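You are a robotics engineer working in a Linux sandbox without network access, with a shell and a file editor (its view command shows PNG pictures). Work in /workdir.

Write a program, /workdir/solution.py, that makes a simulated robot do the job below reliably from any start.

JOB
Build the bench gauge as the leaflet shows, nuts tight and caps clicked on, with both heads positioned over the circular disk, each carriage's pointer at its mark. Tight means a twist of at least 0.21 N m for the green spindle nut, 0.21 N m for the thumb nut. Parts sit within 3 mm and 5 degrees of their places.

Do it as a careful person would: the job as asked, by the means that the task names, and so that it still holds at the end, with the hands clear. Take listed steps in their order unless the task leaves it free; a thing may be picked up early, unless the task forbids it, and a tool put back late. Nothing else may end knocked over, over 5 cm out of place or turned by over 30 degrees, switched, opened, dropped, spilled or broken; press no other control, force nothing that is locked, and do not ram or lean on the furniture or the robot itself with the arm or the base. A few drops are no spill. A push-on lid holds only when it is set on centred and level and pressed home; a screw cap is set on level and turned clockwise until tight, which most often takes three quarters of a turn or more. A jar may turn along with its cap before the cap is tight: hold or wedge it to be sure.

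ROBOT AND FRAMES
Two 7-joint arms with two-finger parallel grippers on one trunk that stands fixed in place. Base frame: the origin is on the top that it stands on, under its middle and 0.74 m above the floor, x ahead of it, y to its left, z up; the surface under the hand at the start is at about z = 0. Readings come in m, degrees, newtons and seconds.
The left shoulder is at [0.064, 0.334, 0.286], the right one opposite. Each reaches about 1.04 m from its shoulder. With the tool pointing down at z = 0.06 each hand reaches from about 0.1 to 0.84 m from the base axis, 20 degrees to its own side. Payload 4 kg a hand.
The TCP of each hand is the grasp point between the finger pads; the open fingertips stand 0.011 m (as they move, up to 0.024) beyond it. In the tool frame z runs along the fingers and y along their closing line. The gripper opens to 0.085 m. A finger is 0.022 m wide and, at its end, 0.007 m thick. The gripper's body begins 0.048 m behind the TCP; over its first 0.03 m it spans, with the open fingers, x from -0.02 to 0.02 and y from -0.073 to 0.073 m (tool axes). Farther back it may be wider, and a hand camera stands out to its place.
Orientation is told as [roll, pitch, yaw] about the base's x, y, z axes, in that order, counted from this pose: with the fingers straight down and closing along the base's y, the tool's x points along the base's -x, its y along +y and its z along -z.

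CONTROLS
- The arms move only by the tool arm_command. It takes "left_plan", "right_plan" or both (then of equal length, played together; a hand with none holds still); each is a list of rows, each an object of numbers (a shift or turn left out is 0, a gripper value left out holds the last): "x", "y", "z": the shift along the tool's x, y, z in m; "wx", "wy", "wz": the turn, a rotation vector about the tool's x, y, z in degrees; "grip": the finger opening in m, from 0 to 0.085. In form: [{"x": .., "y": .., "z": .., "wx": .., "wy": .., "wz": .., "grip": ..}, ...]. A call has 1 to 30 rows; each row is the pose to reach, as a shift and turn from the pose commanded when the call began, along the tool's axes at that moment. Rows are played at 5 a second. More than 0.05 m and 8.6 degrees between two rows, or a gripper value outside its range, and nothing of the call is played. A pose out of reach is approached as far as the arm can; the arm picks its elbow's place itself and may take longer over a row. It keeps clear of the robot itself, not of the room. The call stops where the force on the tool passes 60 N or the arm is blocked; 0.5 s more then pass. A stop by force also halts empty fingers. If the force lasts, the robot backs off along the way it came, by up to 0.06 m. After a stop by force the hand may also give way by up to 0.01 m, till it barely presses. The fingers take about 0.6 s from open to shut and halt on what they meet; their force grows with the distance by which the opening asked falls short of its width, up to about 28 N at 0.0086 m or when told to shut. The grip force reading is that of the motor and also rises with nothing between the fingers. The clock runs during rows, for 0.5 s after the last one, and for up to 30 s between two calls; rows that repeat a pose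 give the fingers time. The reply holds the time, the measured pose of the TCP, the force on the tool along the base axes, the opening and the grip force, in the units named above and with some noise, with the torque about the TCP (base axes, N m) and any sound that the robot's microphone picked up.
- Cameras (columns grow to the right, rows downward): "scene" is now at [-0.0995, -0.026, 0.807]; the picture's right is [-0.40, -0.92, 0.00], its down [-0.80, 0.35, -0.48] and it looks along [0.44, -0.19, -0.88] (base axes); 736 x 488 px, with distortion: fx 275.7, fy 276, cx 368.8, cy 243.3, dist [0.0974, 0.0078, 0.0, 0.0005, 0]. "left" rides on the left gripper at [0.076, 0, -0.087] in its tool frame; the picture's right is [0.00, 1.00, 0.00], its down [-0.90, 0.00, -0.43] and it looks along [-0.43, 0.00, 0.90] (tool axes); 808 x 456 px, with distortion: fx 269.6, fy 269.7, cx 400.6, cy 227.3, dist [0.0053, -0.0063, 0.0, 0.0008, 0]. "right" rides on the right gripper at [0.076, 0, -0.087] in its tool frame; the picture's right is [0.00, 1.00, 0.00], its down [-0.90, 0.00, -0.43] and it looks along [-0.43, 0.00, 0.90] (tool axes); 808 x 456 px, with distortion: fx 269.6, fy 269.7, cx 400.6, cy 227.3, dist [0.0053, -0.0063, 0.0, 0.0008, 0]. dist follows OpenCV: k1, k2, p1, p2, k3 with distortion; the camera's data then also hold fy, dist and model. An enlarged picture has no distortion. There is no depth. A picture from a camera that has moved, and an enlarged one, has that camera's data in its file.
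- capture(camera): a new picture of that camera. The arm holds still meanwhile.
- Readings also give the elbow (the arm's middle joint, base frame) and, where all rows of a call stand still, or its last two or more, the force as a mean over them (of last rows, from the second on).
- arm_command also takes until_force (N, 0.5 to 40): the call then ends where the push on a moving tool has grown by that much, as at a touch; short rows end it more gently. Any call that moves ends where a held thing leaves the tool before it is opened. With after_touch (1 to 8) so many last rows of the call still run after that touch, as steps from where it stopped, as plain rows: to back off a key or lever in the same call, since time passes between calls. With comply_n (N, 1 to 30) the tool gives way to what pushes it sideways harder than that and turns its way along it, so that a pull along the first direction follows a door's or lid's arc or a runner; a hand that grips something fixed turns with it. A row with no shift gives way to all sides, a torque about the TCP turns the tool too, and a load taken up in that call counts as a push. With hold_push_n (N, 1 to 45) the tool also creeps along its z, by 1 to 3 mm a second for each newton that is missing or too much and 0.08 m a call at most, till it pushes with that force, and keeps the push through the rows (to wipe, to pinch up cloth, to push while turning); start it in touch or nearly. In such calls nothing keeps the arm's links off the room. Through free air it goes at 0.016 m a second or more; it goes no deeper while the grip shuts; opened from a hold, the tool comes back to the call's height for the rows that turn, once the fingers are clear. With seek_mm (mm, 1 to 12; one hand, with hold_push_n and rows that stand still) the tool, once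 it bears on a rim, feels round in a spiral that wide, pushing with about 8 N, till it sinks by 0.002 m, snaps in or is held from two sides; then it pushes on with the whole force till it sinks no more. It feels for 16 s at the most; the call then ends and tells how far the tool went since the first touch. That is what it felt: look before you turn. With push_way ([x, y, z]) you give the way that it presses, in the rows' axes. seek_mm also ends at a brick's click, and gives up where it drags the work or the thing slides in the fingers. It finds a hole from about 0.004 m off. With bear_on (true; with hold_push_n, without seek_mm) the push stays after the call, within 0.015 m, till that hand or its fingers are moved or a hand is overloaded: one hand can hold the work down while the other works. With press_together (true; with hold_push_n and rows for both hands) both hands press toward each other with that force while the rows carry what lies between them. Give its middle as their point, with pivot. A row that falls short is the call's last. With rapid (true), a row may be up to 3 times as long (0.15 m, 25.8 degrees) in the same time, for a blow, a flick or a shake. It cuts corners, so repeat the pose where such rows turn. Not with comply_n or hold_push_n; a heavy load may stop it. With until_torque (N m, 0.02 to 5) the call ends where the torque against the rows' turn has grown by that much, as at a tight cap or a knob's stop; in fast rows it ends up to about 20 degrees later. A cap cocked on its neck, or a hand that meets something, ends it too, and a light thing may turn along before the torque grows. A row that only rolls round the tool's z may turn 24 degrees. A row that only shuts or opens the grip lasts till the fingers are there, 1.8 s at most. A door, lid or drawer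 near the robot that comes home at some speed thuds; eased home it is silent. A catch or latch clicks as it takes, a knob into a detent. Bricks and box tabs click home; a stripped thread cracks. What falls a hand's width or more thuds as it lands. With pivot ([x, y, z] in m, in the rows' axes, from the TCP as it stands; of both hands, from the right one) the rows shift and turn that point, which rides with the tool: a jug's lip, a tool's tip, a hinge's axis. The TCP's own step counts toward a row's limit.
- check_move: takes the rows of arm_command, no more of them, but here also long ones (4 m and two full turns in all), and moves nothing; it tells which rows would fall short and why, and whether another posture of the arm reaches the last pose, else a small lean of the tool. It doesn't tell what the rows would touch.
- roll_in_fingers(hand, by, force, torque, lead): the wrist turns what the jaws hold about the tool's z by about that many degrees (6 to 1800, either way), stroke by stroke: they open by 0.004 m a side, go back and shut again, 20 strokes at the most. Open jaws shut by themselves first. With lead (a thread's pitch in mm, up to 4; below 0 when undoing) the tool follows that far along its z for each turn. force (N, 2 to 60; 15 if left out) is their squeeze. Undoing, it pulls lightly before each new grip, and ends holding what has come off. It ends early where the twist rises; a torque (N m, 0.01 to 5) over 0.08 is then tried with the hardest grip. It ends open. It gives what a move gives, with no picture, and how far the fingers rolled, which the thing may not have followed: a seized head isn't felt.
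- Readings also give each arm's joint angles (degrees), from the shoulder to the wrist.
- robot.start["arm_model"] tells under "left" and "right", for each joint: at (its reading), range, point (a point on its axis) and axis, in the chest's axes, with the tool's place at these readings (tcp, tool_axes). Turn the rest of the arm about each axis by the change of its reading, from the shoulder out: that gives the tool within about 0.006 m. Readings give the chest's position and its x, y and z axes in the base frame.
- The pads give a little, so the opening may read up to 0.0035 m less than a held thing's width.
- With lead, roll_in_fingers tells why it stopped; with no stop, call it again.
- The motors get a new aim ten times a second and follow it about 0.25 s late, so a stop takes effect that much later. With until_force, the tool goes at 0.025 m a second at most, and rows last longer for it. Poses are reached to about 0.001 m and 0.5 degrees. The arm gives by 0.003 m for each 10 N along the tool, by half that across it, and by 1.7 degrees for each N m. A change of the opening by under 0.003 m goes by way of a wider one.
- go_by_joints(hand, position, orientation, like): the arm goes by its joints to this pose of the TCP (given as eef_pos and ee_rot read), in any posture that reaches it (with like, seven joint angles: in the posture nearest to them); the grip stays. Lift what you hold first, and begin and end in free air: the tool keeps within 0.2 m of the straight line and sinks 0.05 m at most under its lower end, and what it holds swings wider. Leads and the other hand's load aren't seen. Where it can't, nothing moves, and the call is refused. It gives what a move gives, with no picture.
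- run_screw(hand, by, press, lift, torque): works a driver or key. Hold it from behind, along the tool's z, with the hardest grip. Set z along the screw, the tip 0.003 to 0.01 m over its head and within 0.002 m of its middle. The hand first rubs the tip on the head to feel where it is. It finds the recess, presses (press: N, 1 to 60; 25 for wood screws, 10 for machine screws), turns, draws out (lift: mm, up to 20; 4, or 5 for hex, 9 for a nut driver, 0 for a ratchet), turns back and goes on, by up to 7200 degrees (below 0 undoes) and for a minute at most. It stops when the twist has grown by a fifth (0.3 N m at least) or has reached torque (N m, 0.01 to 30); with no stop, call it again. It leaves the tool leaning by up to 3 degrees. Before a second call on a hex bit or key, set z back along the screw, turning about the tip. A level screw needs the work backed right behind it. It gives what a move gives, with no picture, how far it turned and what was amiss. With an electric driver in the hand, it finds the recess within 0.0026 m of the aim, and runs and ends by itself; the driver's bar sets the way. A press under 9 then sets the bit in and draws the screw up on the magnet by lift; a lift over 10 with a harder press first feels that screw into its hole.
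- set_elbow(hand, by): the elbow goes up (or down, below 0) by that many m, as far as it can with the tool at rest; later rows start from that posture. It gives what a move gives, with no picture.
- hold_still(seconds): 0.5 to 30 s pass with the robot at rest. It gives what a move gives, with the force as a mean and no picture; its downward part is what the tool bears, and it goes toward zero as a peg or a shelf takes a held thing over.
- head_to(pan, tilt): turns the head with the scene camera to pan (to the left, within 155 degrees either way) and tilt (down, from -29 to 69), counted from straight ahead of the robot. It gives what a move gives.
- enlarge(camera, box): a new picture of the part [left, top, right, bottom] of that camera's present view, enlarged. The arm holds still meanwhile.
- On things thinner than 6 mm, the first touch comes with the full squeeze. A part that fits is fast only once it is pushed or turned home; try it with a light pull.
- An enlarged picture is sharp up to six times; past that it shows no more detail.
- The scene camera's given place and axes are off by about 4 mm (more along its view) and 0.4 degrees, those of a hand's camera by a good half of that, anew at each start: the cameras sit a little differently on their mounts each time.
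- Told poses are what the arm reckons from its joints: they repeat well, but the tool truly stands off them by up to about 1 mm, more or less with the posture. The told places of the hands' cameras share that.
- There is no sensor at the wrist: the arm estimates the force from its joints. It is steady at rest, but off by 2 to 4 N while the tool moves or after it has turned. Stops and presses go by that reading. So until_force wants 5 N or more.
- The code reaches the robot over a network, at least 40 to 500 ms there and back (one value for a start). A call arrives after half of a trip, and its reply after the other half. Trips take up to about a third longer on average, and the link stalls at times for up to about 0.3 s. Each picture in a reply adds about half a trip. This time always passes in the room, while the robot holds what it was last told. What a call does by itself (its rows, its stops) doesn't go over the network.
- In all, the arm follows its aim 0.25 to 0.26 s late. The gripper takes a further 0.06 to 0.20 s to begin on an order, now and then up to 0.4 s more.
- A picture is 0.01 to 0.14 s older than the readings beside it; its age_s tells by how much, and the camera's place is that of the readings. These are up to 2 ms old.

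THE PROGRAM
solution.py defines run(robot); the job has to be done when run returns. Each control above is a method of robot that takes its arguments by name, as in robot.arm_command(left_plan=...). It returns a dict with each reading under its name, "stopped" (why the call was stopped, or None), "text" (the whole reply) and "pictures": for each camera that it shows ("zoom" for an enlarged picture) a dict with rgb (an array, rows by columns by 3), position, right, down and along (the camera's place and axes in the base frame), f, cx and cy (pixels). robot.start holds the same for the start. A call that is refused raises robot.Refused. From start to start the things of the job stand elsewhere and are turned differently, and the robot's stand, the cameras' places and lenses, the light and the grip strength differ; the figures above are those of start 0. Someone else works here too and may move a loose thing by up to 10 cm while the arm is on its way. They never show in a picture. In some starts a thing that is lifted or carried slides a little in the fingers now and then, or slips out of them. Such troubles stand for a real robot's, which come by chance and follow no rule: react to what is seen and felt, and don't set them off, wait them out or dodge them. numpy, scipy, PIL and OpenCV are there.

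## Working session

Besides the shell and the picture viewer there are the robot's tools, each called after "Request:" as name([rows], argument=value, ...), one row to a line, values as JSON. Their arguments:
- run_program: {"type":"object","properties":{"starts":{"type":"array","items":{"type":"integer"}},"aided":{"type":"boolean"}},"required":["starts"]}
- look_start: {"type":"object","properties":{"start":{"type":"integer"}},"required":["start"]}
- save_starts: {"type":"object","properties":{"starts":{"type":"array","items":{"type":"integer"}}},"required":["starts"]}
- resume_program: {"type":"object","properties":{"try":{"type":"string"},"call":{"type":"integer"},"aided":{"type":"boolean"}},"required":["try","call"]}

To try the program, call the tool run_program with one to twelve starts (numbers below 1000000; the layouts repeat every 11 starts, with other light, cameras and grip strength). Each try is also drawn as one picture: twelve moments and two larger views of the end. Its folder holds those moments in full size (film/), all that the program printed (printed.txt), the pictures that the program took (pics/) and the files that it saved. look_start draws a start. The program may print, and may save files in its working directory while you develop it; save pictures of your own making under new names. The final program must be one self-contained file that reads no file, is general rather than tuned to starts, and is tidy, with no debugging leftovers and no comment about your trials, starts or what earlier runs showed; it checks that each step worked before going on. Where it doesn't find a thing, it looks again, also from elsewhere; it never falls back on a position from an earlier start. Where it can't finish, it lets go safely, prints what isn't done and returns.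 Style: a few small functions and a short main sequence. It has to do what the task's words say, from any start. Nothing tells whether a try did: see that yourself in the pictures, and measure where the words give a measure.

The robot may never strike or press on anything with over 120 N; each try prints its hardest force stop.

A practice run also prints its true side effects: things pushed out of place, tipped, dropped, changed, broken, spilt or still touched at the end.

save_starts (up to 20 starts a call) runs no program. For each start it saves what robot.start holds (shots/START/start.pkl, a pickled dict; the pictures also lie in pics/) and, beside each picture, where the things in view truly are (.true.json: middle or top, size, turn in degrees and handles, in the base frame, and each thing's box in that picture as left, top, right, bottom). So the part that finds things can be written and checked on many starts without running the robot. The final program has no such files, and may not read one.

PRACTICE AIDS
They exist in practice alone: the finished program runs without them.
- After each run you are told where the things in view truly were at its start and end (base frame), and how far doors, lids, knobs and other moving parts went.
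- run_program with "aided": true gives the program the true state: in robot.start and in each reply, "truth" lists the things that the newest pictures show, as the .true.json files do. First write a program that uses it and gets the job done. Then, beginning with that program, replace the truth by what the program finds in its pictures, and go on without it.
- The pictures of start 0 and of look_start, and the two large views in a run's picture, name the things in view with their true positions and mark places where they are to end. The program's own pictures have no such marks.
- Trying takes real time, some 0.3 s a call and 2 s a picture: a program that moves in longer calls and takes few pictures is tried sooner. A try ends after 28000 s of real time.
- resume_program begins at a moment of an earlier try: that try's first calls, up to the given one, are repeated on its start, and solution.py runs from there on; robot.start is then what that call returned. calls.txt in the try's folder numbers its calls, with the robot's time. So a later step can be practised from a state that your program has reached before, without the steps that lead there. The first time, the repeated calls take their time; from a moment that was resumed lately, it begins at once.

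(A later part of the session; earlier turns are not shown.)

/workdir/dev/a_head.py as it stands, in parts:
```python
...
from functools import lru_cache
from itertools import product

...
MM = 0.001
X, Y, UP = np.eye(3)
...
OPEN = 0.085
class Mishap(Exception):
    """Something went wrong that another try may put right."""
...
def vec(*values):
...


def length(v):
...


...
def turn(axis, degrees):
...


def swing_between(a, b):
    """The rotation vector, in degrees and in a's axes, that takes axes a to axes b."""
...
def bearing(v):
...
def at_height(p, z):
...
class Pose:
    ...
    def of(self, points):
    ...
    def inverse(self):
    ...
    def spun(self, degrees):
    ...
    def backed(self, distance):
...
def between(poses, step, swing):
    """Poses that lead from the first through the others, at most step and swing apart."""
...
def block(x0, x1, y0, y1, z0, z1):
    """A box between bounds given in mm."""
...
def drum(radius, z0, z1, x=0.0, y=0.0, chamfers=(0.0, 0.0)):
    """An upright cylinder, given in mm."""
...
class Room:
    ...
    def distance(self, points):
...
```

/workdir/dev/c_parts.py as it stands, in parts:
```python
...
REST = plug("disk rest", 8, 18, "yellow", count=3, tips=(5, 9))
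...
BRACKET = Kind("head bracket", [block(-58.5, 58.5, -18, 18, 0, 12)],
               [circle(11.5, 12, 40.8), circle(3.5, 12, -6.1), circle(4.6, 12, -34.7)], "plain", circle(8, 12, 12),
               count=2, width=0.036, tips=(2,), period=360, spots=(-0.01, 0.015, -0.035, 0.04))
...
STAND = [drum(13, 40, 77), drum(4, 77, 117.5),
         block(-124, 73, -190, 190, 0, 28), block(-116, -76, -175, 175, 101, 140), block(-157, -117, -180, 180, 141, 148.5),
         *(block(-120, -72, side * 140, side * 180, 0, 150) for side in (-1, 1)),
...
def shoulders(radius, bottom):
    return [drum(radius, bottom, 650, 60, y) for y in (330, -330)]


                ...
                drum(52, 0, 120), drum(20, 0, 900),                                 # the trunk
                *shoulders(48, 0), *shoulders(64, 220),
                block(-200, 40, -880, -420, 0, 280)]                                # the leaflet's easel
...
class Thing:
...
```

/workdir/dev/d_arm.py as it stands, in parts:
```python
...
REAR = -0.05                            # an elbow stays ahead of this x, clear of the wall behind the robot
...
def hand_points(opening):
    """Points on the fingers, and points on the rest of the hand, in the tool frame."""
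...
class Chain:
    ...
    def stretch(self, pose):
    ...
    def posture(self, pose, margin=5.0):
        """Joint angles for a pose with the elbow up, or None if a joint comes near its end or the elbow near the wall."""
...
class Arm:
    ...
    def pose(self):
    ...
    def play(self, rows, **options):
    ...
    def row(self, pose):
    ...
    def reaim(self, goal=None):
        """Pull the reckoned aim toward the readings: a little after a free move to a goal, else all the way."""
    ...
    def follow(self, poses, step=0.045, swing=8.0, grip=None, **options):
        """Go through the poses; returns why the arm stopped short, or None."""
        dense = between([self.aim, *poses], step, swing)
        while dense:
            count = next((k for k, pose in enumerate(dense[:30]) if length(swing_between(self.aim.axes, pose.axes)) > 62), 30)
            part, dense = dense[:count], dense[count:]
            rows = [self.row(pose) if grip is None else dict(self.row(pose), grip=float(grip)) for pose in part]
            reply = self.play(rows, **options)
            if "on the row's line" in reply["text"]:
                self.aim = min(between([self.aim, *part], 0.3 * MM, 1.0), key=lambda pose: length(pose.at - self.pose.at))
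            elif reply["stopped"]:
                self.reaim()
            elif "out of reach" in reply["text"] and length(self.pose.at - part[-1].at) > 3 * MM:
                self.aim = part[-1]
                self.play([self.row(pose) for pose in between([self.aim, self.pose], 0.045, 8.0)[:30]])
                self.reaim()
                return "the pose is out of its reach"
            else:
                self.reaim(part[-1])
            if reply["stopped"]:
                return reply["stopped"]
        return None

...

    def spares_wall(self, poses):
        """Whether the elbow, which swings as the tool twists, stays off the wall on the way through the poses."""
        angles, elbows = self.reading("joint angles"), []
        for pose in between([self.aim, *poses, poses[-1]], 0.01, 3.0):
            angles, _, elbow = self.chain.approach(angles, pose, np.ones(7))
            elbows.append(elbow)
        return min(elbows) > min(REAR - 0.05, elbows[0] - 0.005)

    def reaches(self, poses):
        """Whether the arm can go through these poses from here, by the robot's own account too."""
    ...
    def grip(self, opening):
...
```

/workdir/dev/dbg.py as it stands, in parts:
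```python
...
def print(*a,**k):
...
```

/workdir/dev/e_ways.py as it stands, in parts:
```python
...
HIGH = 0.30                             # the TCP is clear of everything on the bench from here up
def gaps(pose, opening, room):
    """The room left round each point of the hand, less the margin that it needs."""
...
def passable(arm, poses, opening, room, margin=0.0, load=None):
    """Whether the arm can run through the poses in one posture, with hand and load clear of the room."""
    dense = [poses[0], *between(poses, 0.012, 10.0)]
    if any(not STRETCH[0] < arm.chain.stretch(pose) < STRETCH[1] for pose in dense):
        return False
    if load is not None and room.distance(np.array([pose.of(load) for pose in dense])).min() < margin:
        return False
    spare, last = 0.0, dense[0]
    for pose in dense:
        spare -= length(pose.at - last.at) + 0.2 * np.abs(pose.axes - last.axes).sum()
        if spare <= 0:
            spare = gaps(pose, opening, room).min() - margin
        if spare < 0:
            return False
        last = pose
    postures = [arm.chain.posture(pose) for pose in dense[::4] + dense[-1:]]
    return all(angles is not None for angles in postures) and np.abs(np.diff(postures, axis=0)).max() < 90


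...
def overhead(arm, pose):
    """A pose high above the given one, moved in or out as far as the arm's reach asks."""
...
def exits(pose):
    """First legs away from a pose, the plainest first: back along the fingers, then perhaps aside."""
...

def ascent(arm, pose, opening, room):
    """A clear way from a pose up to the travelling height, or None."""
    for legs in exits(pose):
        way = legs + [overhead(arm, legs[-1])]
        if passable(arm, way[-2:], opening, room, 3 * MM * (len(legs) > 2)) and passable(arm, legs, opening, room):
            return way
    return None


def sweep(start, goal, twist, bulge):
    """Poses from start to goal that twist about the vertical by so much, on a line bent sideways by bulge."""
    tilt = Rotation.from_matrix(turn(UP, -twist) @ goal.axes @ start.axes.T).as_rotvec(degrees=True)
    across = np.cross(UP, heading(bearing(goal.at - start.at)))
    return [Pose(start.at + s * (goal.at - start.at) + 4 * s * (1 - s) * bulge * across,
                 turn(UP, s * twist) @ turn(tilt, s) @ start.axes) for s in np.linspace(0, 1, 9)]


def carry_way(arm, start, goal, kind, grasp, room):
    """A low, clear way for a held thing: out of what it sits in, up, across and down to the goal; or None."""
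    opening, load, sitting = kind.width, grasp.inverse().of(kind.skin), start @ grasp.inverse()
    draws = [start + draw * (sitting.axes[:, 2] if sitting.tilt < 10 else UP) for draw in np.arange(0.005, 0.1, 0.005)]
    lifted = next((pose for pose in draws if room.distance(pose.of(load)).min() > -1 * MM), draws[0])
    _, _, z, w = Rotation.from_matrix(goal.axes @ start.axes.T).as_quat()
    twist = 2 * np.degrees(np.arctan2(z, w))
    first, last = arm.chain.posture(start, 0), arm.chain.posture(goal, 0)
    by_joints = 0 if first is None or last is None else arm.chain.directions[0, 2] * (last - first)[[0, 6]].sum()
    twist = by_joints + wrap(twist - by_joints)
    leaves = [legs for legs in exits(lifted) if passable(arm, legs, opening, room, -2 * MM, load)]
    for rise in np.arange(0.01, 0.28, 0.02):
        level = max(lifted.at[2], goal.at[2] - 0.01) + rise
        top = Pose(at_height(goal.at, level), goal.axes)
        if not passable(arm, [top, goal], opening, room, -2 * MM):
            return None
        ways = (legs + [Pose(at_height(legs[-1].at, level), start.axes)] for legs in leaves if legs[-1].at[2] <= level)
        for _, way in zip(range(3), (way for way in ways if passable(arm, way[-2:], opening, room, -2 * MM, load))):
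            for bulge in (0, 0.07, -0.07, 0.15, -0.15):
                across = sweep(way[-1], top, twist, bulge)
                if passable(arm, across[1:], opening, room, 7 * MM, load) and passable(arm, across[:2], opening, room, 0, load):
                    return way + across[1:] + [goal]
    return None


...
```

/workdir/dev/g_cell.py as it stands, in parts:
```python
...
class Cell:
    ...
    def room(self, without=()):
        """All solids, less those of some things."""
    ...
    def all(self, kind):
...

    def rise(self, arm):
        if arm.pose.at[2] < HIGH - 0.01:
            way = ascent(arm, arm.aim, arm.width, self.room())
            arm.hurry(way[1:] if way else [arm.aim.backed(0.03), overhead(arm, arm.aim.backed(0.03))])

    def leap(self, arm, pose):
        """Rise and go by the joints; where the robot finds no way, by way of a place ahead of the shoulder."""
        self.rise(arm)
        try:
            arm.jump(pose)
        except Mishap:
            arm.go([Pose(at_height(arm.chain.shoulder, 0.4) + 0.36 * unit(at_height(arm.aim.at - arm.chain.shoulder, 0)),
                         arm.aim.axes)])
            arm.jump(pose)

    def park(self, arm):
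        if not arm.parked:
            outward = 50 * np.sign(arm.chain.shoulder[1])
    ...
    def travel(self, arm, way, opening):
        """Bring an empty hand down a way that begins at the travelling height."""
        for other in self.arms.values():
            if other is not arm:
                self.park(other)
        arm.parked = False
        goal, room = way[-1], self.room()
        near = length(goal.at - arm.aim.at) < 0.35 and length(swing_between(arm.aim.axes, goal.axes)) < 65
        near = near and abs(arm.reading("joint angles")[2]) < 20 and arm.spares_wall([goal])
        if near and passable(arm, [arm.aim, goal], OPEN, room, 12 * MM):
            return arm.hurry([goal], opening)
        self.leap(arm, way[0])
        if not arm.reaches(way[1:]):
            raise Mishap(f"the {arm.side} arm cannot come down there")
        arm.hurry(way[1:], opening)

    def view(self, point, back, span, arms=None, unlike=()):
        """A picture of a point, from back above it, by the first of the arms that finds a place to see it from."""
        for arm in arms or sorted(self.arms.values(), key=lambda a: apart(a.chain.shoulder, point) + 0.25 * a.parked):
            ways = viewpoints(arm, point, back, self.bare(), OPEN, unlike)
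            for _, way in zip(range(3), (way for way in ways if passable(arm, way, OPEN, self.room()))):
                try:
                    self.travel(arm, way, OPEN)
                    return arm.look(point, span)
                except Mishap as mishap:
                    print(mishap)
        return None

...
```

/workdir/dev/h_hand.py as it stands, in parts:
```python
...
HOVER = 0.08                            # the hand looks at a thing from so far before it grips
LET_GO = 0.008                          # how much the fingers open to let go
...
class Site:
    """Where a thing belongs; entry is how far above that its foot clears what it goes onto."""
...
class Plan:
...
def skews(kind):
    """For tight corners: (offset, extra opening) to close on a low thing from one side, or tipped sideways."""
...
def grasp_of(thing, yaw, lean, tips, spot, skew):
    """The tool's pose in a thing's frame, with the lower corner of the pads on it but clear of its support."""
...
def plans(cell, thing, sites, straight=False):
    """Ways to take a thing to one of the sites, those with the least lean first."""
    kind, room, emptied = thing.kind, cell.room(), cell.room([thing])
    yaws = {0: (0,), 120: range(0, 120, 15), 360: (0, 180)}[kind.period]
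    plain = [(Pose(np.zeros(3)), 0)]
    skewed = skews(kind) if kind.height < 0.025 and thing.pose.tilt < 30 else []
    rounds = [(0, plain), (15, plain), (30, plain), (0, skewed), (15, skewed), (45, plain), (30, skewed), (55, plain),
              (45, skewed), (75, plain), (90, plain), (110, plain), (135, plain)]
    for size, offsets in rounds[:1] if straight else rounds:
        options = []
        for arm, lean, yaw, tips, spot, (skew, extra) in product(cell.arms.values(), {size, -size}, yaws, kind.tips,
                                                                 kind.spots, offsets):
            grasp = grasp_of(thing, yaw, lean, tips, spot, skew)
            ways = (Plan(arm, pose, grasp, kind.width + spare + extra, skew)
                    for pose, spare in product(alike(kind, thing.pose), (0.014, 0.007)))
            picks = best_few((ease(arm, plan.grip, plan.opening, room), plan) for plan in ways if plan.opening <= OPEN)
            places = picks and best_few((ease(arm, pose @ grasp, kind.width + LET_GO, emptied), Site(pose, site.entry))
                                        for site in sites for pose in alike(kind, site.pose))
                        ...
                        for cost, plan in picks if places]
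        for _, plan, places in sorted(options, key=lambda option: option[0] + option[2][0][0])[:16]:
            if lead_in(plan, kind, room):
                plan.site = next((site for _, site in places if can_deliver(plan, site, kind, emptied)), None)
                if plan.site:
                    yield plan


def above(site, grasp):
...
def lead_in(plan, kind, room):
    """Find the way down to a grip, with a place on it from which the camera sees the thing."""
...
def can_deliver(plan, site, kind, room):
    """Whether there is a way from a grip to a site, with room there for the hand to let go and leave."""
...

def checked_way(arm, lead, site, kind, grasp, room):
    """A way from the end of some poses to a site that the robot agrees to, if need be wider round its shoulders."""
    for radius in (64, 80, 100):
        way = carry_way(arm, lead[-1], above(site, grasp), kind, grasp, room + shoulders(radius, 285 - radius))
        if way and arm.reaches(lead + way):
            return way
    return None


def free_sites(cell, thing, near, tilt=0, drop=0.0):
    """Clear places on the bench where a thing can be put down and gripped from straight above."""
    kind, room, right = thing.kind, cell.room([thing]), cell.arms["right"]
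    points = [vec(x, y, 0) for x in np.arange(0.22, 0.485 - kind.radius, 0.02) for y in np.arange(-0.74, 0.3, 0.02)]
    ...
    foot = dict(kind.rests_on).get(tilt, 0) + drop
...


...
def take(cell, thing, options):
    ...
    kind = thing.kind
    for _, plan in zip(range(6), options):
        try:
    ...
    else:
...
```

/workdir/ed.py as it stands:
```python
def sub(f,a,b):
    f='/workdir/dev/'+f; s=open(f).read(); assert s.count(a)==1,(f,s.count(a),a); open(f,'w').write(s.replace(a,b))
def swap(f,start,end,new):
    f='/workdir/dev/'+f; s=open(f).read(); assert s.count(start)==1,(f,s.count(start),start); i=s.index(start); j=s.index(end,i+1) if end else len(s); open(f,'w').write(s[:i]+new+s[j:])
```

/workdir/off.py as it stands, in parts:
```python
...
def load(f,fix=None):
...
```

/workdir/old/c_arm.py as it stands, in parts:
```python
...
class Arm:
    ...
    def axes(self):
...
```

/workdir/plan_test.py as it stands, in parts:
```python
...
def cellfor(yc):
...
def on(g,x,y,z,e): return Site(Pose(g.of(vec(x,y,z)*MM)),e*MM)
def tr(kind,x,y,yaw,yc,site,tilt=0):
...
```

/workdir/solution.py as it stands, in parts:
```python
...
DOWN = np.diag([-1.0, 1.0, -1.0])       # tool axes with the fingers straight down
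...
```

```bash
cd /workdir; cat > /tmp/e1.py <<'EOF'
exec(open('/workdir/ed.py').read())
# shoulders, scale plate
sub('c_parts.py',"drum(radius, bottom, 650, 60, y) for y in (330, -330)","drum(radius, bottom, 650, 64, y) for y in (334, -334)")
sub('c_parts.py',"*shoulders(48, 0), *shoulders(64, 220),","*shoulders(54, 0), *shoulders(64, 220),")
sub('c_parts.py',"block(-157, -117, -180, 180, 141, 148.5)","block(-157, -117, -180, 180, 138, 148.5)")
# out of reach
sub('d_arm.py','''            elif reply["stopped"]:
                self.reaim()
            elif "out of reach" in reply["text"] and length(self.pose.at - part[-1].at) > 3 * MM:
                self.aim = part[-1]
                self.play([self.row(pose) for pose in between([self.aim, self.pose], 0.045, 8.0)[:30]])
                self.reaim()
''','''            elif reply["stopped"]:
                self.reaim()
            elif "out of reach" in reply["text"] and length(self.pose.at - part[-1].at) > 3 * MM:
                self.reaim()
''')
sub('d_arm.py','''    def spares_wall(self, poses):''','''    def spares_wall(self, poses, rear=REAR - 0.04):''')
sub('d_arm.py','''min(REAR - 0.05, elbows[0] - 0.005)''','''min(rear, elbows[0] - 0.005)''')
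sub('g_cell.py','''arm.spares_wall([goal])''','''arm.spares_wall([goal], REAR + 0.05)''')
# load margins
sub('e_ways.py','''    if load is not None and room.distance(np.array([pose.of(load) for pose in dense])).min() < margin:
        return False
''','''    if load is not None:
        left = room.distance(np.array([pose.of(load) for pose in dense])).min(1)
        if left.min() < min(margin + 5 * MM, max(left[0] - 0.5 * MM, margin)):
            return False
''')
swap('e_ways.py','def ascent(','def sweep(','''def righted(pose, share):
    """The pose with a share of its lean taken out."""
    axis = np.cross(pose.axes[:, 2], -UP)
    return Pose(pose.at, turn(axis / (length(axis) + 1e-9), share * (180 - pose.tilt)) @ pose.axes)


def ascents(arm, pose, opening, room, shares=(0,)):
    """Clear ways from a pose up to the travelling height, on which the hand loses one of these shares of its lean."""
    for legs, share in product(exits(pose), shares):
        way = legs + [overhead(arm, righted(legs[-1], share))]
        if passable(arm, way[-2:], opening, room, 3 * MM * (len(legs) > 2)) and passable(arm, legs, opening, room):
            yield way


def ascent(arm, pose, opening, room):
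    return next(ascents(arm, pose, opening, room), None)


''')
swap('g_cell.py','    def rise(','    def leap(','''    def rise(self, arm):
        """Bring the hand to the travelling height; where no way is clear, feel the way up while righting it."""
        if arm.pose.at[2] > HIGH - 0.03:
            return
        steep = arm.aim.tilt < 155
        for way in islice(ascents(arm, arm.aim, arm.width, self.room(), (0, 0.5, 1) if steep else (0,)), 6):
            if not steep or arm.reaches(way[1:]):
                arm.follow([*way[1:], way[-1]], step=0.09, swing=16.0, rapid=True)
                break
        for share in (0.3, 0.6, 1):
            if arm.pose.at[2] < HIGH - 0.03:
                clear = righted(arm.aim.backed(0.02), share / 2) + 0.03 * UP
                arm.follow([clear, overhead(arm, righted(clear, share))], step=0.01, swing=4.0, until_force=15)
        if arm.pose.at[2] < HIGH - 0.03:
            raise Mishap(f"the {arm.side} arm cannot rise")

''')
sub('a_head.py','from itertools import product','from itertools import islice, product')
sub('g_cell.py','for _, way in zip(range(3), (way for way in ways if passable(arm, way, OPEN, self.room()))):','for way in islice((way for way in ways if passable(arm, way, OPEN, self.room())), 3):')
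sub('e_ways.py','for _, way in zip(range(3), (way for way in ways if passable(arm, way[-2:], opening, room, -2 * MM, load))):','for way in islice((way for way in ways if passable(arm, way[-2:], opening, room, -2 * MM, load)), 3):')
sub('h_hand.py','for _, plan in zip(range(6), options):','for plan in islice(options, 9):')
sub('h_hand.py','''        for _, plan, places in sorted(options, key=lambda option: option[0] + option[2][0][0])[:16]:
            if lead_in(plan, kind, room):
                plan.site = next((site for _, site in places if can_deliver(plan, site, kind, emptied)), None)
                if plan.site:
                    yield plan
''','''        given = []
        for _, plan, places in sorted(options, key=lambda option: option[0] + option[2][0][0])[:16]:
            novel = all(plan.arm is not other.arm or length(swing_between(plan.grip.axes, other.grip.axes)) > 25 for other in given)
            if novel and len(given) < 3 and lead_in(plan, kind, room):
                plan.site = next((site for _, site in places if can_deliver(plan, site, kind, emptied)), None)
                if plan.site:
                    given.append(plan)
                    yield plan
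''')
EOF
python /tmp/e1.py; cat > pt2.py <<'EOF'
__name__='x'
exec(open('plan_test.py').read())
for a in [(.130,-.364,0,-.22),(.096,-.241,0,-.22),(.083,-.247,0,-.22),(.084,-.404,0,-.27),(.152,-.256,0,-.27),(.145,-.262,0,-.22)]: tr(REST,*a,'rest')
for a in [(.138,-.385,90,-.22),(.1135,-.1106,165,-.22),(.098,-.143,-117,-.22),(.131,-.166,84,-.22)]: tr(BRACKET,*a,'br')
EOF
time python pt2.py
```

```text
disk rest 0.13 -0.364 NONE 9.5
disk rest 0.096 -0.241 direct left lean 15 grasp [-3.  0. 30.] yaw -60 -> -165 0.03 skew 0.0 0 gap 7 legs 1 4 1.5
disk rest 0.083 -0.247 direct left lean 15 grasp [-3.  0. 30.] yaw -105 -> -165 0.03 skew 0.0 0 gap 6 legs 1 4 1.5
disk rest 0.084 -0.404 direct right lean 45 grasp [-9.  0. 32.] yaw -256 -> -180 0.03 skew -0.006 20 gap 8 legs 1 4 3.4
disk rest 0.152 -0.256 reloc left lean 30 grasp [-5.  0. 34.] yaw -65 -> -225 0.03 skew -0.006 20 gap 4 legs 3 2 20.4
disk rest 0.145 -0.262 NONE 33.0
head bracket 0.138 -0.385 reloc right lean 45 grasp [-18.   0.  26.] yaw 90 -> -225 0.05 skew 0.0 0 gap 11 legs 1 4 1.3
head bracket 0.1135 -0.1106 direct left lean 0 grasp [15.  0. 26.] yaw -15 -> -180 0.05 skew 0.0 0 gap 10 legs 1 4 0.8
head bracket 0.098 -0.143 direct left lean 0 grasp [15.  0. 26.] yaw 63 -> -180 0.05 skew 0.0 0 gap 18 legs 1 4 1.2
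head bracket 0.131 -0.166 direct left lean 0 grasp [-10.   0.  26.] yaw 84 -> 0 0.082 skew 0.016 0 gap 12 legs 3 2 0.9
real	1m13.890s
user	1m13.760s
sys	0m0.100s
```

```bash
cd /workdir; cat > pt3.py <<'EOF'
__name__='x'
exec(open('plan_test.py').read())
import sys
x,y,yc=map(float,sys.argv[1:4])
c=cellfor(yc); t=Thing(REST,Pose(vec(x,y,0))); c.things.append(t)
for k in c.things[:2]: k.pose=k.pose+np.sign(k.pose.at[1]-yc)*0.095*Y
room=c.room(); emptied=c.room([t]); out=[]
for arm in c.arms.values():
  for lean in (0,15,-15,30,-30,38,-38,45,-45,55,-55,65,-65):
    for si,(skew,extra) in enumerate([(Pose(np.zeros(3)),0)]+skews(REST)):
      for tips in REST.tips:
        g=grasp_of(t,0,lean,tips,0,skew)
        for spin in range(0,360,5):
            p=Plan(arm,t.pose.spun(spin),g,REST.width+0.007+extra,skew)
            left=gaps(p.grip,p.opening,room).min()
            if left>-0.002:
                a=arm.chain.posture(p.grip); a0=arm.chain.posture(p.grip,-30)
                out.append((left,arm.side,lean,si,tips,round(bearing(p.grip.axes[:,1])-90),a is not None,None if a0 is None else a0.round(),round(arm.chain.stretch(p.grip),3),p))
out.sort(key=lambda o:-o[0]); print(len(out),sum(o[6] for o in out))
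n=0
for o in out:
    if o[6] and o[0]>=0:
        p=o[-1]; li=lead_in(p,REST,room)
        ok=li and any(can_deliver(p,Site(q,s.entry),REST,emptied) for s in free_sites(c,t,t.pose.at)[:1] for q in [s.pose.spun(a) for a in range(0,360,45)])
        print(round(o[0]*1000,1),o[1:6],o[7],o[8],li,bool(ok)); n+=1
        if n>14: break
EOF
time python pt3.py .130 -.364 -.22; time python pt3.py .145 -.262 -.22
```

```text
0 0
374 95
3.0 ('left', 38, 3, 9, -260) [ 85.  46.   0. 116.  -9. -20.   4.] 0.405 False False
2.8 ('left', 30, 3, 9, -260) [ 84.  45.   0. 108. -33.  -4.  29.] 0.442 False False
2.7 ('right', -45, 1, 5, -80) [ 84.  49.   0. 136.  18.  40.  -2.] 0.298 False False
2.7 ('right', -45, 1, 9, -80) [ 84.  48.   0. 136.  18.  41.  -2.] 0.298 False False
2.7 ('left', 45, 3, 5, -260) [ 85.  50.   0. 121.  -6. -36.   1.] 0.377 False False
2.7 ('left', 45, 3, 9, -260) [ 85.  49.   0. 121.  -6. -35.   2.] 0.377 False False
2.6 ('left', 38, 3, 5, -260) [ 85.  47.   0. 116.  -8. -21.   4.] 0.405 False False
2.6 ('left', 30, 3, 5, -260) [ 84.  46.   0. 108. -29.  -5.  25.] 0.442 False False
2.5 ('right', -45, 0, 9, -75) [ 85.  49.   0. 136.  22.  41.  -3.] 0.296 False False
2.5 ('left', 55, 3, 5, -260) [ 86.  56.   0. 126.  -6. -58.  -0.] 0.348 False False
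2.5 ('left', 55, 3, 9, -260) [ 86.  56.   0. 127.  -6. -57.  -0.] 0.347 False False
2.5 ('right', -45, 0, 5, -75) [ 85.  49.   0. 136.  23.  40.  -3.] 0.296 False False
1.8 ('left', 38, 0, 9, -250) [ 87.  47.   0. 115. -31. -21.  15.] 0.41 False False
1.7 ('left', -38, 3, 5, -45) [ 96.  49.   0. 107.  95.  29.  40.] 0.447 True False
1.7 ('left', -38, 3, 9, -45) [ 96.  49.   0. 107.  94.  28.  41.] 0.447 True False
real	0m26.848s
user	0m26.852s
sys	0m0.048s

real	0m30.547s
user	0m30.523s
sys	0m0.077s
```

```bash
cd /workdir; cat > /tmp/e2.py <<'EOF'
exec(open('/workdir/ed.py').read())
sub('c_parts.py',"*shoulders(54, 0)","*shoulders(46, 0)")
sub('e_ways.py','def carry_way(arm, start, goal, kind, grasp, room):','def carry_way(arm, start, goal, kind, grasp, room, skip=0):')
sub('e_ways.py','for legs in exits(lifted) if','for legs in exits(lifted)[skip:] if')
swap('h_hand.py','def checked_way(','def free_sites(','''def checked_way(arm, lead, site, kind, grasp, room):
    """A way from the end of some poses to a site that the robot agrees to, if need be wider round its shoulders."""
    for radius, skip in ((64, 0), (80, 0), (64, 2), (100, 0), (80, 2), (64, 3)):
        way = carry_way(arm, lead[-1], above(site, grasp), kind, grasp, room + shoulders(radius, 285 - radius), skip)
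        if way and arm.reaches(lead + way):
            return way
        if lead[-1] is not arm.aim and not arm.reaches(lead):
            break
    return None


''')
EOF
python /tmp/e2.py; cat > pt2.py <<'EOF'
__name__='x'
exec(open('plan_test.py').read())
def alls(kind,x,y,yaw,yc):
    c=cellfor(yc); t=Thing(kind,Pose(vec(x,y,0)).spun(yaw)); c.things.append(t)
    for k in c.things[:2]: k.pose=k.pose+np.sign(k.pose.at[1]-yc)*0.095*Y
    print(kind.name,x,y)
    for how,sites in (('direct',[on(c.gauge,-48.5,0,60,9)]),('reloc',free_sites(c,t,t.pose.at))):
      t0=time.time()
      for p in islice(plans(c,t,sites),7):
        g=p.grip; f,b=hand_points(round(p.opening,3)); pts=g.of(np.vstack([f,b]))
        print('  ',how,p.arm.side,'lean',round(180-p.grasp.tilt),'yaw',round(bearing(g.axes[:,1])-90),round(p.opening,3),'skew',p.skew.at[1].round(3),round(p.skew.tilt),'sh',round(1000*np.hypot(*(pts-vec(.064,-.334,0)).T[:2]).min()),round(time.time()-t0,1))
for a in [(.130,-.364,0,-.22),(.145,-.262,0,-.22)]: alls(REST,*a)
EOF
time python pt2.py
```

```text
disk rest 0.13 -0.364
   direct right lean 45 yaw 89 0.023 skew -0.006 20 sh 48 4.4
   reloc right lean 45 yaw 89 0.023 skew -0.006 20 sh 48 4.1
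disk rest 0.145 -0.262
   direct left lean 30 yaw -30 0.055 skew 0.016 0 sh 49 31.5
real	0m54.263s
user	0m54.339s
sys	0m0.037s
```

```bash
cd /workdir; cat > body4.py <<'EOF'
__name__='x'
exec(open('plan_test.py').read())
c0=vec(.064,-.334,0)
def dm(P,o):
    f,b=hand_points(o); p=np.vstack([f,b]); d=np.hypot(*(P.of(p)-c0).T[:2]); k=d.argmin(); return round(d[k]*1000),np.round(p[k]*1000),round(bearing(P.of(p[k])-c0)),round(P.of(p[k])[2]*1000)
for at,e,o,short in (((130,-429,85),[-0.3,-45.1,90.2],0.0235,16),((147.1,-431.9,84.6),[19.8,-44.9,75.3],0.0304,13),((131.7,-434.2,84.1),[-20.3,-45,120.3],0.0304,0)):
    P=Pose(vec(*at)*MM,Rotation.from_euler('xyz',e,degrees=True).as_matrix()@DOWN).backed(-0.08)
    print(np.round(P.at*1000),dm(P,o),'boundary',dm(P.backed(short*MM),o))
    c=cellfor(-.22)
    for k in c.things[:2]: k.pose=k.pose+np.sign(k.pose.at[1]+.22)*0.095*Y
    print(gaps(P,o,c.room()).min(), c.arms['right'].chain.posture(P))
EOF
python body4.py; python - <<'EOF'
import pickle,numpy as np
from solution import *
D=[(s,w,Pose(*p)) for s,w,p in pickle.load(open('/workdir/bodypts.pkl','rb'))]
def centre(s,w): return [vec(.064,-.334 if s=='right' else .334,0),np.zeros(3),vec(.064,.334 if s=='right' else -.334,0)][w]
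f,b=hand_points(.085); p=np.vstack([f,b])
rows=[]
for s,w,P in D:
    if w==0 and P.at[2]<.11:
        d=np.hypot(*(P.of(p)-centre(s,w)).T[:2]); k=d.argmin()
        if p[k][2]>-0.01: rows.append((round(P.of(p[k])[2]*1000),round(bearing(P.of(p[k])-centre(s,w))),s[0],round(d[k]*1000)))
rows.sort(key=lambda r:(r[0]>60,r[2],r[1])); print(rows)
EOF
```

```text
[ 130. -372.   29.] (44, array([-14.,  44., -13.]), -59, 48) boundary (50, array([-11.,  26.,  18.]), -36, 35)
-0.003055728559577405 [-75.4487  49.8843   0.     139.5394 -17.8806  36.0565   4.3664]
[ 134. -374.   31.] (46, array([-11.,  29.,  17.]), -25, 35) boundary (52, array([-11.,  29.,  17.]), -34, 43)
-0.0012112931110359318 [-65.5981  51.0817   0.     134.6782 -13.3339  42.59   -16.9975]
[ 129. -374.   31.] (44, array([-11.,  29.,  17.]), -41, 20) boundary (44, array([-11.,  29.,  17.]), -41, 20)
-0.0031993938239370167 [-74.1549  51.5337   0.     136.2606 -15.0924  40.9003  21.8352]
[(30, -128, 'l', 53), (30, -128, 'l', 53), (30, -127, 'l', 53), (30, -127, 'l', 53), (41, -100, 'l', 55), (41, -95, 'l', 56), (30, -92, 'l', 52), (30, -92, 'l', 52), (30, -91, 'l', 53), (30, -91, 'l', 53), (20, -82, 'l', 51), (20, -82, 'l', 51), (20, -82, 'l', 50), (20, -82, 'l', 51), (42, -79, 'l', 55), (49, -77, 'l', 54), (42, -69, 'l', 54), (42, -69, 'l', 54), (42, -68, 'l', 55), (42, -68, 'l', 55), (20, -56, 'l', 42), (20, -56, 'l', 42), (20, -55, 'l', 41), (20, -55, 'l', 41), (42, -41, 'l', 53), (42, -41, 'l', 54), (42, -41, 'l', 54), (42, -41, 'l', 55), (25, -82, 'r', 47), (25, -81, 'r', 48), (25, -81, 'r', 50), (25, -80, 'r', 50), (41, -45, 'r', 54), (41, -45, 'r', 54), (41, -45, 'r', 54), (41, -44, 'r', 55), (41, -40, 'r', 53), (41, -40, 'r', 53), (41, -39, 'r', 53), (41, -39, 'r', 53), (25, -34, 'r', 40), (25, -32, 'r', 42),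 (25, -31, 'r', 43), (25, -31, 'r', 42), (19, -19, 'r', 40), (19, -19, 'r', 39), (41, -4, 'r', 55), (23, -2, 'r', 42), (23, -2, 'r', 42), (26, -1, 'r', 44), (23, -1, 'r', 41), (41, -1, 'r', 52), (26, -1, 'r', 44), (23, -1, 'r', 40), (41, 0, 'r', 54), (41, 0, 'r', 55), (26, 1, 'r', 44), (26, 2, 'r', 43), (41, 4, 'r', 54), (41, 5, 'r', 55), (41, 8, 'r', 55), (41, 9, 'r', 55), (20, 10, 'r', 40), (20, 10, 'r', 39), (39, 48, 'r', 57), (39, 49, 'r', 54), (25, 52, 'r', 46), (25, 55, 'r', 43), (25, 55, 'r', 44), (25, 56, 'r', 44), (20, 86, 'r', 45), (20, 90, 'r', 45), (20, 91, 'r', 45), (20, 92, 'r', 42), (43, 93, 'r', 56), (43, 93, 'r', 56), (43, 97, 'r', 56), (43, 98, 'r', 56), (109, -104, 'l', 54), (100, -99, 'l', 55), (100, -99, 'l', 55), (100, -99, 'l', 56), (100, -99, 'l', 56), (112, -88, 'l', 53), (100, -87, 'l', 55), (100, -86, 'l', 56), (100, -86, 'l', 56), (100, -86, 'l', 56), (111, -66, 'l', 56), (111, -66, 'l', 57), (111, -66, 'l', 56), (111, -66, 'l', 56), (90, -46, 'l', 53), (90, -44, 'l', 56), (90, -43, 'l', 55), (90, -43, 'l', 55), (112, -36, 'l', 53), (112, -36, 'l', 53), (112, -35, 'l', 52), (112, -34, 'l', 55), (111, 17, 'l', 55), (111, 17, 'l', 54), (111, 19, 'l', 52), (111, 19, 'l', 52), (118, -103, 'r', 51), (118, -102, 'r', 52), (118, -98, 'r', 51), (118, -98, 'r', 51), (111, -86, 'r', 53), (111, -85, 'r', 53), (111, -81, 'r', 53), (111, -81, 'r', 54), (95, -74, 'r', 53), (95, -73, 'r', 51), (95, -73, 'r', 53), (95, -70, 'r', 54), (95, -70, 'r', 51), (95, -67, 'r', 53), (95, -66, 'r', 52), (95, -66, 'r', 53), (111, -45, 'r', 56), (111, -44, 'r', 54), (113, -42, 'r', 53), (113, -41, 'r', 54), (89, -24, 'r', 53), (89, -24, 'r', 52), (90, -18, 'r', 53), (90, -18, 'r', 52), (111, -12, 'r', 54), (111, -12, 'r', 55), (111, -9, 'r', 54), (111, -8, 'r', 54), (96,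 -4, 'r', 52), (96, -4, 'r', 51), (96, -3, 'r', 54), (111, -2, 'r', 53), (111, -2, 'r', 53), (96, -1, 'r', 50), (111, 3, 'r', 54), (111, 3, 'r', 53), (96, 13, 'r', 54), (96, 13, 'r', 54), (96, 14, 'r', 52), (111, 16, 'r', 53), (111, 16, 'r', 53), (96, 16, 'r', 54), (96, 21, 'r', 53), (96, 21, 'r', 53), (96, 22, 'r', 49), (96, 24, 'r', 52), (93, 36, 'r', 55), (93, 36, 'r', 56), (93, 36, 'r', 55), (93, 36, 'r', 56), (109, 37, 'r', 54), (111, 43, 'r', 57), (82, 65, 'r', 56), (82, 66, 'r', 57), (109, 101, 'r', 55), (109, 101, 'r', 55), (111, 106, 'r', 56), (111, 106, 'r', 56), (111, 110, 'r', 56), (111, 111, 'r', 56)]
```

```bash
cd /workdir; cat > /tmp/e3.py <<'EOF'
exec(open('/workdir/ed.py').read())
sub('c_parts.py',"*shoulders(46, 0), *shoulders(64, 220),","*shoulders(39, 0), *shoulders(45, 27), *shoulders(51, 38), *shoulders(64, 220),")
EOF
python /tmp/e3.py; python body4.py; sed -i 's/(.145,-.262,0,-.22)\]/(.145,-.262,0,-.22),(.152,-.256,0,-.27),(.084,-.404,0,-.27)]/' pt2.py; time python pt2.py; grep -h "^take disk rest" runs/022_start*/log.txt | awk '{print $5,$6,$(NF-3),$(NF-1),$NF}' | sort | head -12
```

```text
[ 130. -372.   29.] (44, array([-14.,  44., -13.]), -59, 48) boundary (50, array([-11.,  26.,  18.]), -36, 35)
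-0.00805572855957741 [-75.4487  49.8843   0.     139.5394 -17.8806  36.0565   4.3664]
[ 134. -374.   31.] (46, array([-11.,  29.,  17.]), -25, 35) boundary (52, array([-11.,  29.,  17.]), -34, 43)
-0.002478723537830122 [-65.5981  51.0817   0.     134.6782 -13.3339  42.59   -16.9975]
[ 129. -374.   31.] (44, array([-11.,  29.,  17.]), -41, 20) boundary (44, array([-11.,  29.,  17.]), -41, 20)
0.0008742805845481103 [-74.1549  51.5337   0.     136.2606 -15.0924  40.9003  21.8352]
disk rest 0.13 -0.364
   direct right lean 45 yaw -254 0.03 skew 0.006 20 sh 43 5.3
   reloc right lean 45 yaw -254 0.03 skew 0.006 20 sh 43 5.5
disk rest 0.145 -0.262
disk rest 0.152 -0.256
   reloc left lean 30 yaw -65 0.03 skew -0.006 20 sh 59 8.9
disk rest 0.084 -0.404
   direct right lean 45 yaw -240 0.03 skew 0.0 0 sh 55 2.6
   direct right lean 45 yaw -256 0.03 skew -0.006 20 sh 58 6.5
   direct right lean 45 yaw -224 0.03 skew 0.006 20 sh 50 7.7
   reloc right lean 45 yaw -240 0.03 skew 0.0 0 sh 55 2.6
   reloc right lean 45 yaw -256 0.03 skew -0.006 20 sh 58 7.6
   reloc right lean 45 yaw -224 0.03 skew 0.006 20 sh 50 8.4
   reloc right lean 45 yaw -76 0.03 skew 0.006 20 sh 58 11.2
115.1 -426. right 30 0.03
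124.8 -563.7 right 15 0.03
145.7 -262.4 left 30 0.03
149.3 -649.3 right 0 0.03
152.6 -256.5 left 30 0.03
161.8 -637.3 right 0 0.03
165.9 -483.1 right 15 0.03
174.2 -679.8 right 0 0.03
186.3 -638.2 right 15 0.03
202.4 -684.5 right 0 0.03
221.4 -693. right 0 0.03
239.5 -552.3 right 0 0.03
real	3m9.621s
user	2m49.869s
sys	0m19.838s
```

```bash
cd /workdir; f=$(grep -l "^take disk rest \[ 145.7" runs/022_start*/log.txt); echo $f; grep -m1 "carriage" $f; grep -B12 -A14 "^take disk rest \[ 145.7" $f | cut -c1-200; cat > body5.py <<'EOF'
__name__='x'
exec(open('plan_test.py').read())
import sys
EOF
```

```text
runs/022_start9/log.txt
red carriage [ 249.6 -354.7   -0. ] yaw 0.4 tilt 0.0 s 0.78
183 r go_by  t 398.9 [ 295.9 -202.2  300.4] [0.0, 15.0, 150.2] F [0.0, -2.2, -3.2] w 0.0235 j3 -1.7 j7 -79.8 ex 0.0191 tz -0.09 
184 r check every row is in reach
185 r arm_c  t 400.9 [ 296.1 -202.4  185.2] [0.0, 14.9, 150.0] F [-0.1, 0.0, -0.8] w 0.0853 j3 -3.3 j7 -90.4 ex 0.074 tz -0.1 
187 r look 36
base turntable [ 325.5 -219.4   50. ] yaw -179.1 tilt 0.0 s 0.69 [ 0.2503 -0.1663  0.    ]
188 r arm_c  t 412.2 [ 295.7 -203.2  300.1] [-0.1, 14.9, 150.0] F [0.9, -1.4, -1.5] w 0.0853 j3 -3.5 j7 -79.4 ex 0.0171 tz -0.14 
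189 r go_by  t 417.4 [ 290.4 -611.5  380.1] [0.1, -0.1, 130.3] F [-0.3, 1.3, -1.3] w 0.0853 j3 3.2 j7 1.5 ex 0.0891 tz -0.07 
190 l go_by  t 425.2 [ 104.6 -219.3  299.9] [0.0, -29.8, -59.8] F [0.4, -0.7, -1.3] w 0.0853 j3 0.0 j7 132.2 ex 0.0559 tz -0.04 
191 l check every row is in reach
192 l arm_c  t 427.2 [ 105.5 -218.9   88.4] [0.1, -30.2, -60.2] F [-1.5, -1.4, -2.0] w 0.0296 j3 19.2 j7 108.3 ex -0.013 tz 0.25 
193 l check every row is in reach
195 l look 37
take disk rest [ 145.7 -262.4    0. ] yaw -60.0 tilt 0.0 s 0.77 was disk rest [ 144.5 -262.1    0. ] yaw -60.0 tilt 0.0 s 0.76 left lean 30 0.03
196 l arm_c  t 434.6 [ 141.3 -254.8   38.8] [0.1, -30.1, -60.2] F [-0.7, -1.4, -2.4] w 0.0296 j3 -10.5 j7 70.4 ex 0.106 tz 0.22 
197 l arm_c {'until_force': 10} t 435.8 [ 142.8 -257.8   33.2] [0.1, -30.2, -60.2] F [-0.1, -0.9, 0.3] w 0.0296 j3 -10.1 j7 69.3 ex 0.1049 tz 0.11 
198 l arm_c  t 437.2 [ 142.8 -257.8   33.4] [0.1, -30.2, -60.2] F [0.1, -0.8, 0.2] w 0.0159 j3 -10.1 j7 69.2 ex 0.1049 tz 0.09 
199 l check every row is in reach
200 l arm_c  t 443.6 [ 347.3 -256.4  111.9] [-0.2, -30.3, -59.1] F [-0.5, 0.0, 1.4] w 0.0159 j3 -25.0 j7 126.8 ex 0.2529 tz 0.01 
202 l look 38
inhand disk rest [(np.float64(0.34), array([0.1, 0. , 0. ]), 0.0), (np.float64(0.35), array([ 0.5, -0. , -0.5]), 0.2)]
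203 l arm_c  t 446.7 [ 347.2 -256.6  105.3] [0.2, -29.9, -59.4] F [0.7, -0.3, 1.6] w 0.0159 j3 -24.5 j7 126.4 ex 0.253 tz -0.09 
204 l arm_c {'until_force': 7} t 448.1 [ 348.3 -256.8   93.4] [0.0, -30.2, -59.2] F [-0.7, -0.7, 3.1] w 0.0159 j3 -22.2 j7 124.0 ex 0.2501 tz 0.07 
short disk rest [ 0.7169 -0.4341 -0.0002]
205 l arm_c  t 449.5 [ 347.5 -256.    91.8] [0.0, -30.2, -59.2] F [-1.3, -0.5, -0.8] w 0.0244 j3 -21.7 j7 123.5 ex 0.249 tz 0.14 
206 l arm_c  t 450.7 [ 340.7 -245.6  112.9] [0.0, -30.2, -59.2] F [-0.3, 0.1, -1.7] w 0.0244 j3 -24.0 j7 124.7 ex 0.245 tz 0.01 
207 l arm_c  t 452.1 [ 327.1 -221.4  160.9] [0.1, -30.3, -59.2] F [-1.0, 0.1, -1.0] w 0.0244 j3 -29.9 j7 128.6 ex 0.235 tz -0.03 
209 l look 39
```

```bash
cd /workdir; cat > pt4.py <<'EOF'
__name__='x'
exec(open('plan_test.py').read())
c=cellfor(-.22); t=Thing(REST,Pose(vec(.1445,-.2621,0))); c.things.append(t)
for k in c.things[:2]: k.pose=k.pose+np.sign(k.pose.at[1]+.22)*0.095*Y
room=c.room(); emptied=c.room([t]); arm=c.arms['left']
for lean in (-30,-38,-45,30,38,45):
  g=grasp_of(t,0,lean,5,0,Pose(np.zeros(3)))
  for spin in range(0,360,15):
    for op in (0.03,0.023):
      p=Plan(arm,t.pose.spun(spin),g,op,Pose(np.zeros(3)))
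      left=gaps(p.grip,op,room); 
      if left.min()>-0.003:
        f,b=hand_points(op); k=left.argmin(); w=p.grip.of(np.vstack([f,b])[k])
        li=left.min()>=0 and lead_in(p,REST,room)
        s=on(c.gauge,24,-42,60,9)
        print(lean,spin,op,round(left.min()*1000,1),np.round(w*1000),arm.chain.posture(p.grip) is not None,li,li and [bool(can_deliver(p,Site(s.pose.spun(a),s.entry),REST,emptied)) for a in (spin,spin-45,spin-90)])
EOF
time python pt4.py
```

```text
-30 300 0.03 2.1 [ 124. -271.    3.] True True [False, False, False]
-30 300 0.023 1.7 [ 127. -269.    3.] True True [False, False, False]
-38 285 0.03 -0.6 [ 165. -162.  137.] False False False
-38 285 0.023 -0.6 [ 165. -162.  137.] False False False
-38 300 0.03 2.4 [ 125. -272.    3.] False False False
-38 300 0.023 2.0 [ 128. -271.    3.] False False False
-45 285 0.03 2.8 [ 123. -268.    4.] False False False
-45 285 0.023 2.5 [ 127. -268.    3.] False False False
-45 315 0.03 -2.2 [  72. -283.   85.] False False False
-45 315 0.023 -1.4 [  72. -282.   85.] False False False
38 105 0.03 -2.1 [ 169. -177.  149.] True False False
38 105 0.023 -2.1 [ 169. -177.  149.] True False False
38 120 0.03 0.7 [ 170. -275.  152.] True False False
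38 120 0.023 0.7 [ 170. -275.  152.] True False False
45 105 0.03 -0.8 [ 165. -162.  140.] True False False
45 105 0.023 -0.8 [ 165. -162.  140.] True False False
45 135 0.03 -2.2 [  72. -283.   85.] False False False
45 135 0.023 -1.4 [  72. -282.   85.] False False False
real	0m4.561s
user	0m4.193s
sys	0m0.537s
```

```bash
cd /workdir; cat >> pt4.py <<'EOF'
print('---')
g=grasp_of(t,0,-30,5,0,Pose(np.zeros(3))); p=Plan(arm,t.pose.spun(300),g,0.03,Pose(np.zeros(3))); site=Site(s.pose.spun(300),s.entry); end=site.pose@g
print(passable(arm,[above(site,g),end,end.backed(HOVER)],REST.width+LET_GO,emptied))
load=g.inverse().of(REST.skin); lifted=p.grip+0.005*UP
for legs in exits(lifted):
    if passable(arm,legs,REST.width,emptied,-2*MM,load):
        up=[legs[-1],Pose(at_height(legs[-1].at,0.22),lifted.axes)]
        d=between(up,0.005,5)
        print(np.round((legs[-1].at-lifted.at)*1000),round(1000*min(gaps(q,REST.width,emptied).min() for q in d),1),round(1000*min(emptied.distance(q.of(load)).min() for q in d),1),passable(arm,up,REST.width,emptied,-2*MM,load))
EOF
sed -i 's/^for lean in .*/s=on(c.gauge,24,-42,60,9)\nfor lean in ():/' pt4.py; time python pt4.py
```

```text
---
True
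[0. 0. 0.] -9.3 9.9 False
[-2. 28.  6.] -7.8 16.0 False
[-19.  21.   6.] -7.1 16.0 False
[-27.   3.   6.] -7.4 16.0 False
[-37.  38.   6.] 8.4 16.0 True
[-52.   3.   6.] -9.8 14.2 False
real	0m1.545s
user	0m1.500s
sys	0m0.174s
```

```bash
cd /workdir; cat > /tmp/e4.py <<'EOF'
exec(open('/workdir/ed.py').read())
sub('c_parts.py',"block(-157, -117, -180, 180, 138, 148.5)","block(-157, -117, -180, 180, 141, 148.5)")
EOF
python /tmp/e4.py; python pt4.py; cat >> pt4.py <<'EOF'
print([bool(can_deliver(p,Site(s.pose.spun(a),s.entry),REST,emptied)) for a in (300,255,210)])
EOF
python pt4.py | tail -1
```

```text
---
True
[0. 0. 0.] -9.3 9.9 False
[-2. 28.  6.] -4.8 16.0 False
[-19.  21.   6.] -4.4 16.0 False
[-27.   3.   6.] -7.4 16.0 False
[-37.  38.   6.] 8.4 16.0 True
[-52.   3.   6.] -9.8 14.2 False
[False, False, False]
```

```bash
cd /workdir; cat >> pt4.py <<'EOF'
print('===')
legs=[l for l in exits(lifted) if length(l[-1].at-lifted.at-vec(-.037,.038,.006))<.002][0]
goal=above(site,g)
for level in np.arange(0.11,0.40,0.04):
    a=Pose(at_height(legs[-1].at,level),lifted.axes); top=Pose(at_height(goal.at,level),goal.axes)
    ac=sweep(a,top,0,0); d=between(ac,0.01,5)
    print(round(level,2),passable(arm,[top,goal],REST.width,emptied,-2*MM),passable(arm,[legs[-1],a],REST.width,emptied,-2*MM,load),round(1000*min(gaps(q,REST.width,emptied).min() for q in d),1),round(1000*min(emptied.distance(q.of(load)).min() for q in d),1),[arm.chain.posture(q) is not None for q in ac],round(arm.chain.stretch(top),3))
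print([ (np.round((l[-1].at-lifted.at)*1000)) for l in exits(lifted) if passable(arm,l,REST.width,emptied,-2*MM,load)])
EOF
python pt4.py | sed -n '/===/,$p'
```

```text
===
0.11 True True -19.7 2.5 [True, True, True, True, True, True, True, True, True] 0.509
0.15 True True -18.1 -19.5 [True, True, True, True, True, True, True, True, True] 0.518
0.19 False True 11.4 12.0 [True, True, True, True, True, True, True, True, False] 0.529
0.23 False True 11.4 48.5 [True, True, True, True, True, True, True, True, False] 0.544
0.27 False True 11.4 48.5 [True, True, True, True, True, True, True, True, False] 0.561
0.31 False True 11.4 48.5 [True, True, True, True, True, True, True, True, False] 0.58
0.35 False True 11.4 48.5 [True, True, True, True, True, True, True, True, False] 0.601
0.39 False True 11.4 48.5 [True, True, True, True, True, True, True, False, False] 0.624
[array([0., 0., 0.]), array([-2., 28.,  6.]), array([-19.,  21.,   6.]), array([-27.,   3.,   6.]), array([-37.,  38.,   6.]), array([-52.,   3.,   6.])]
```

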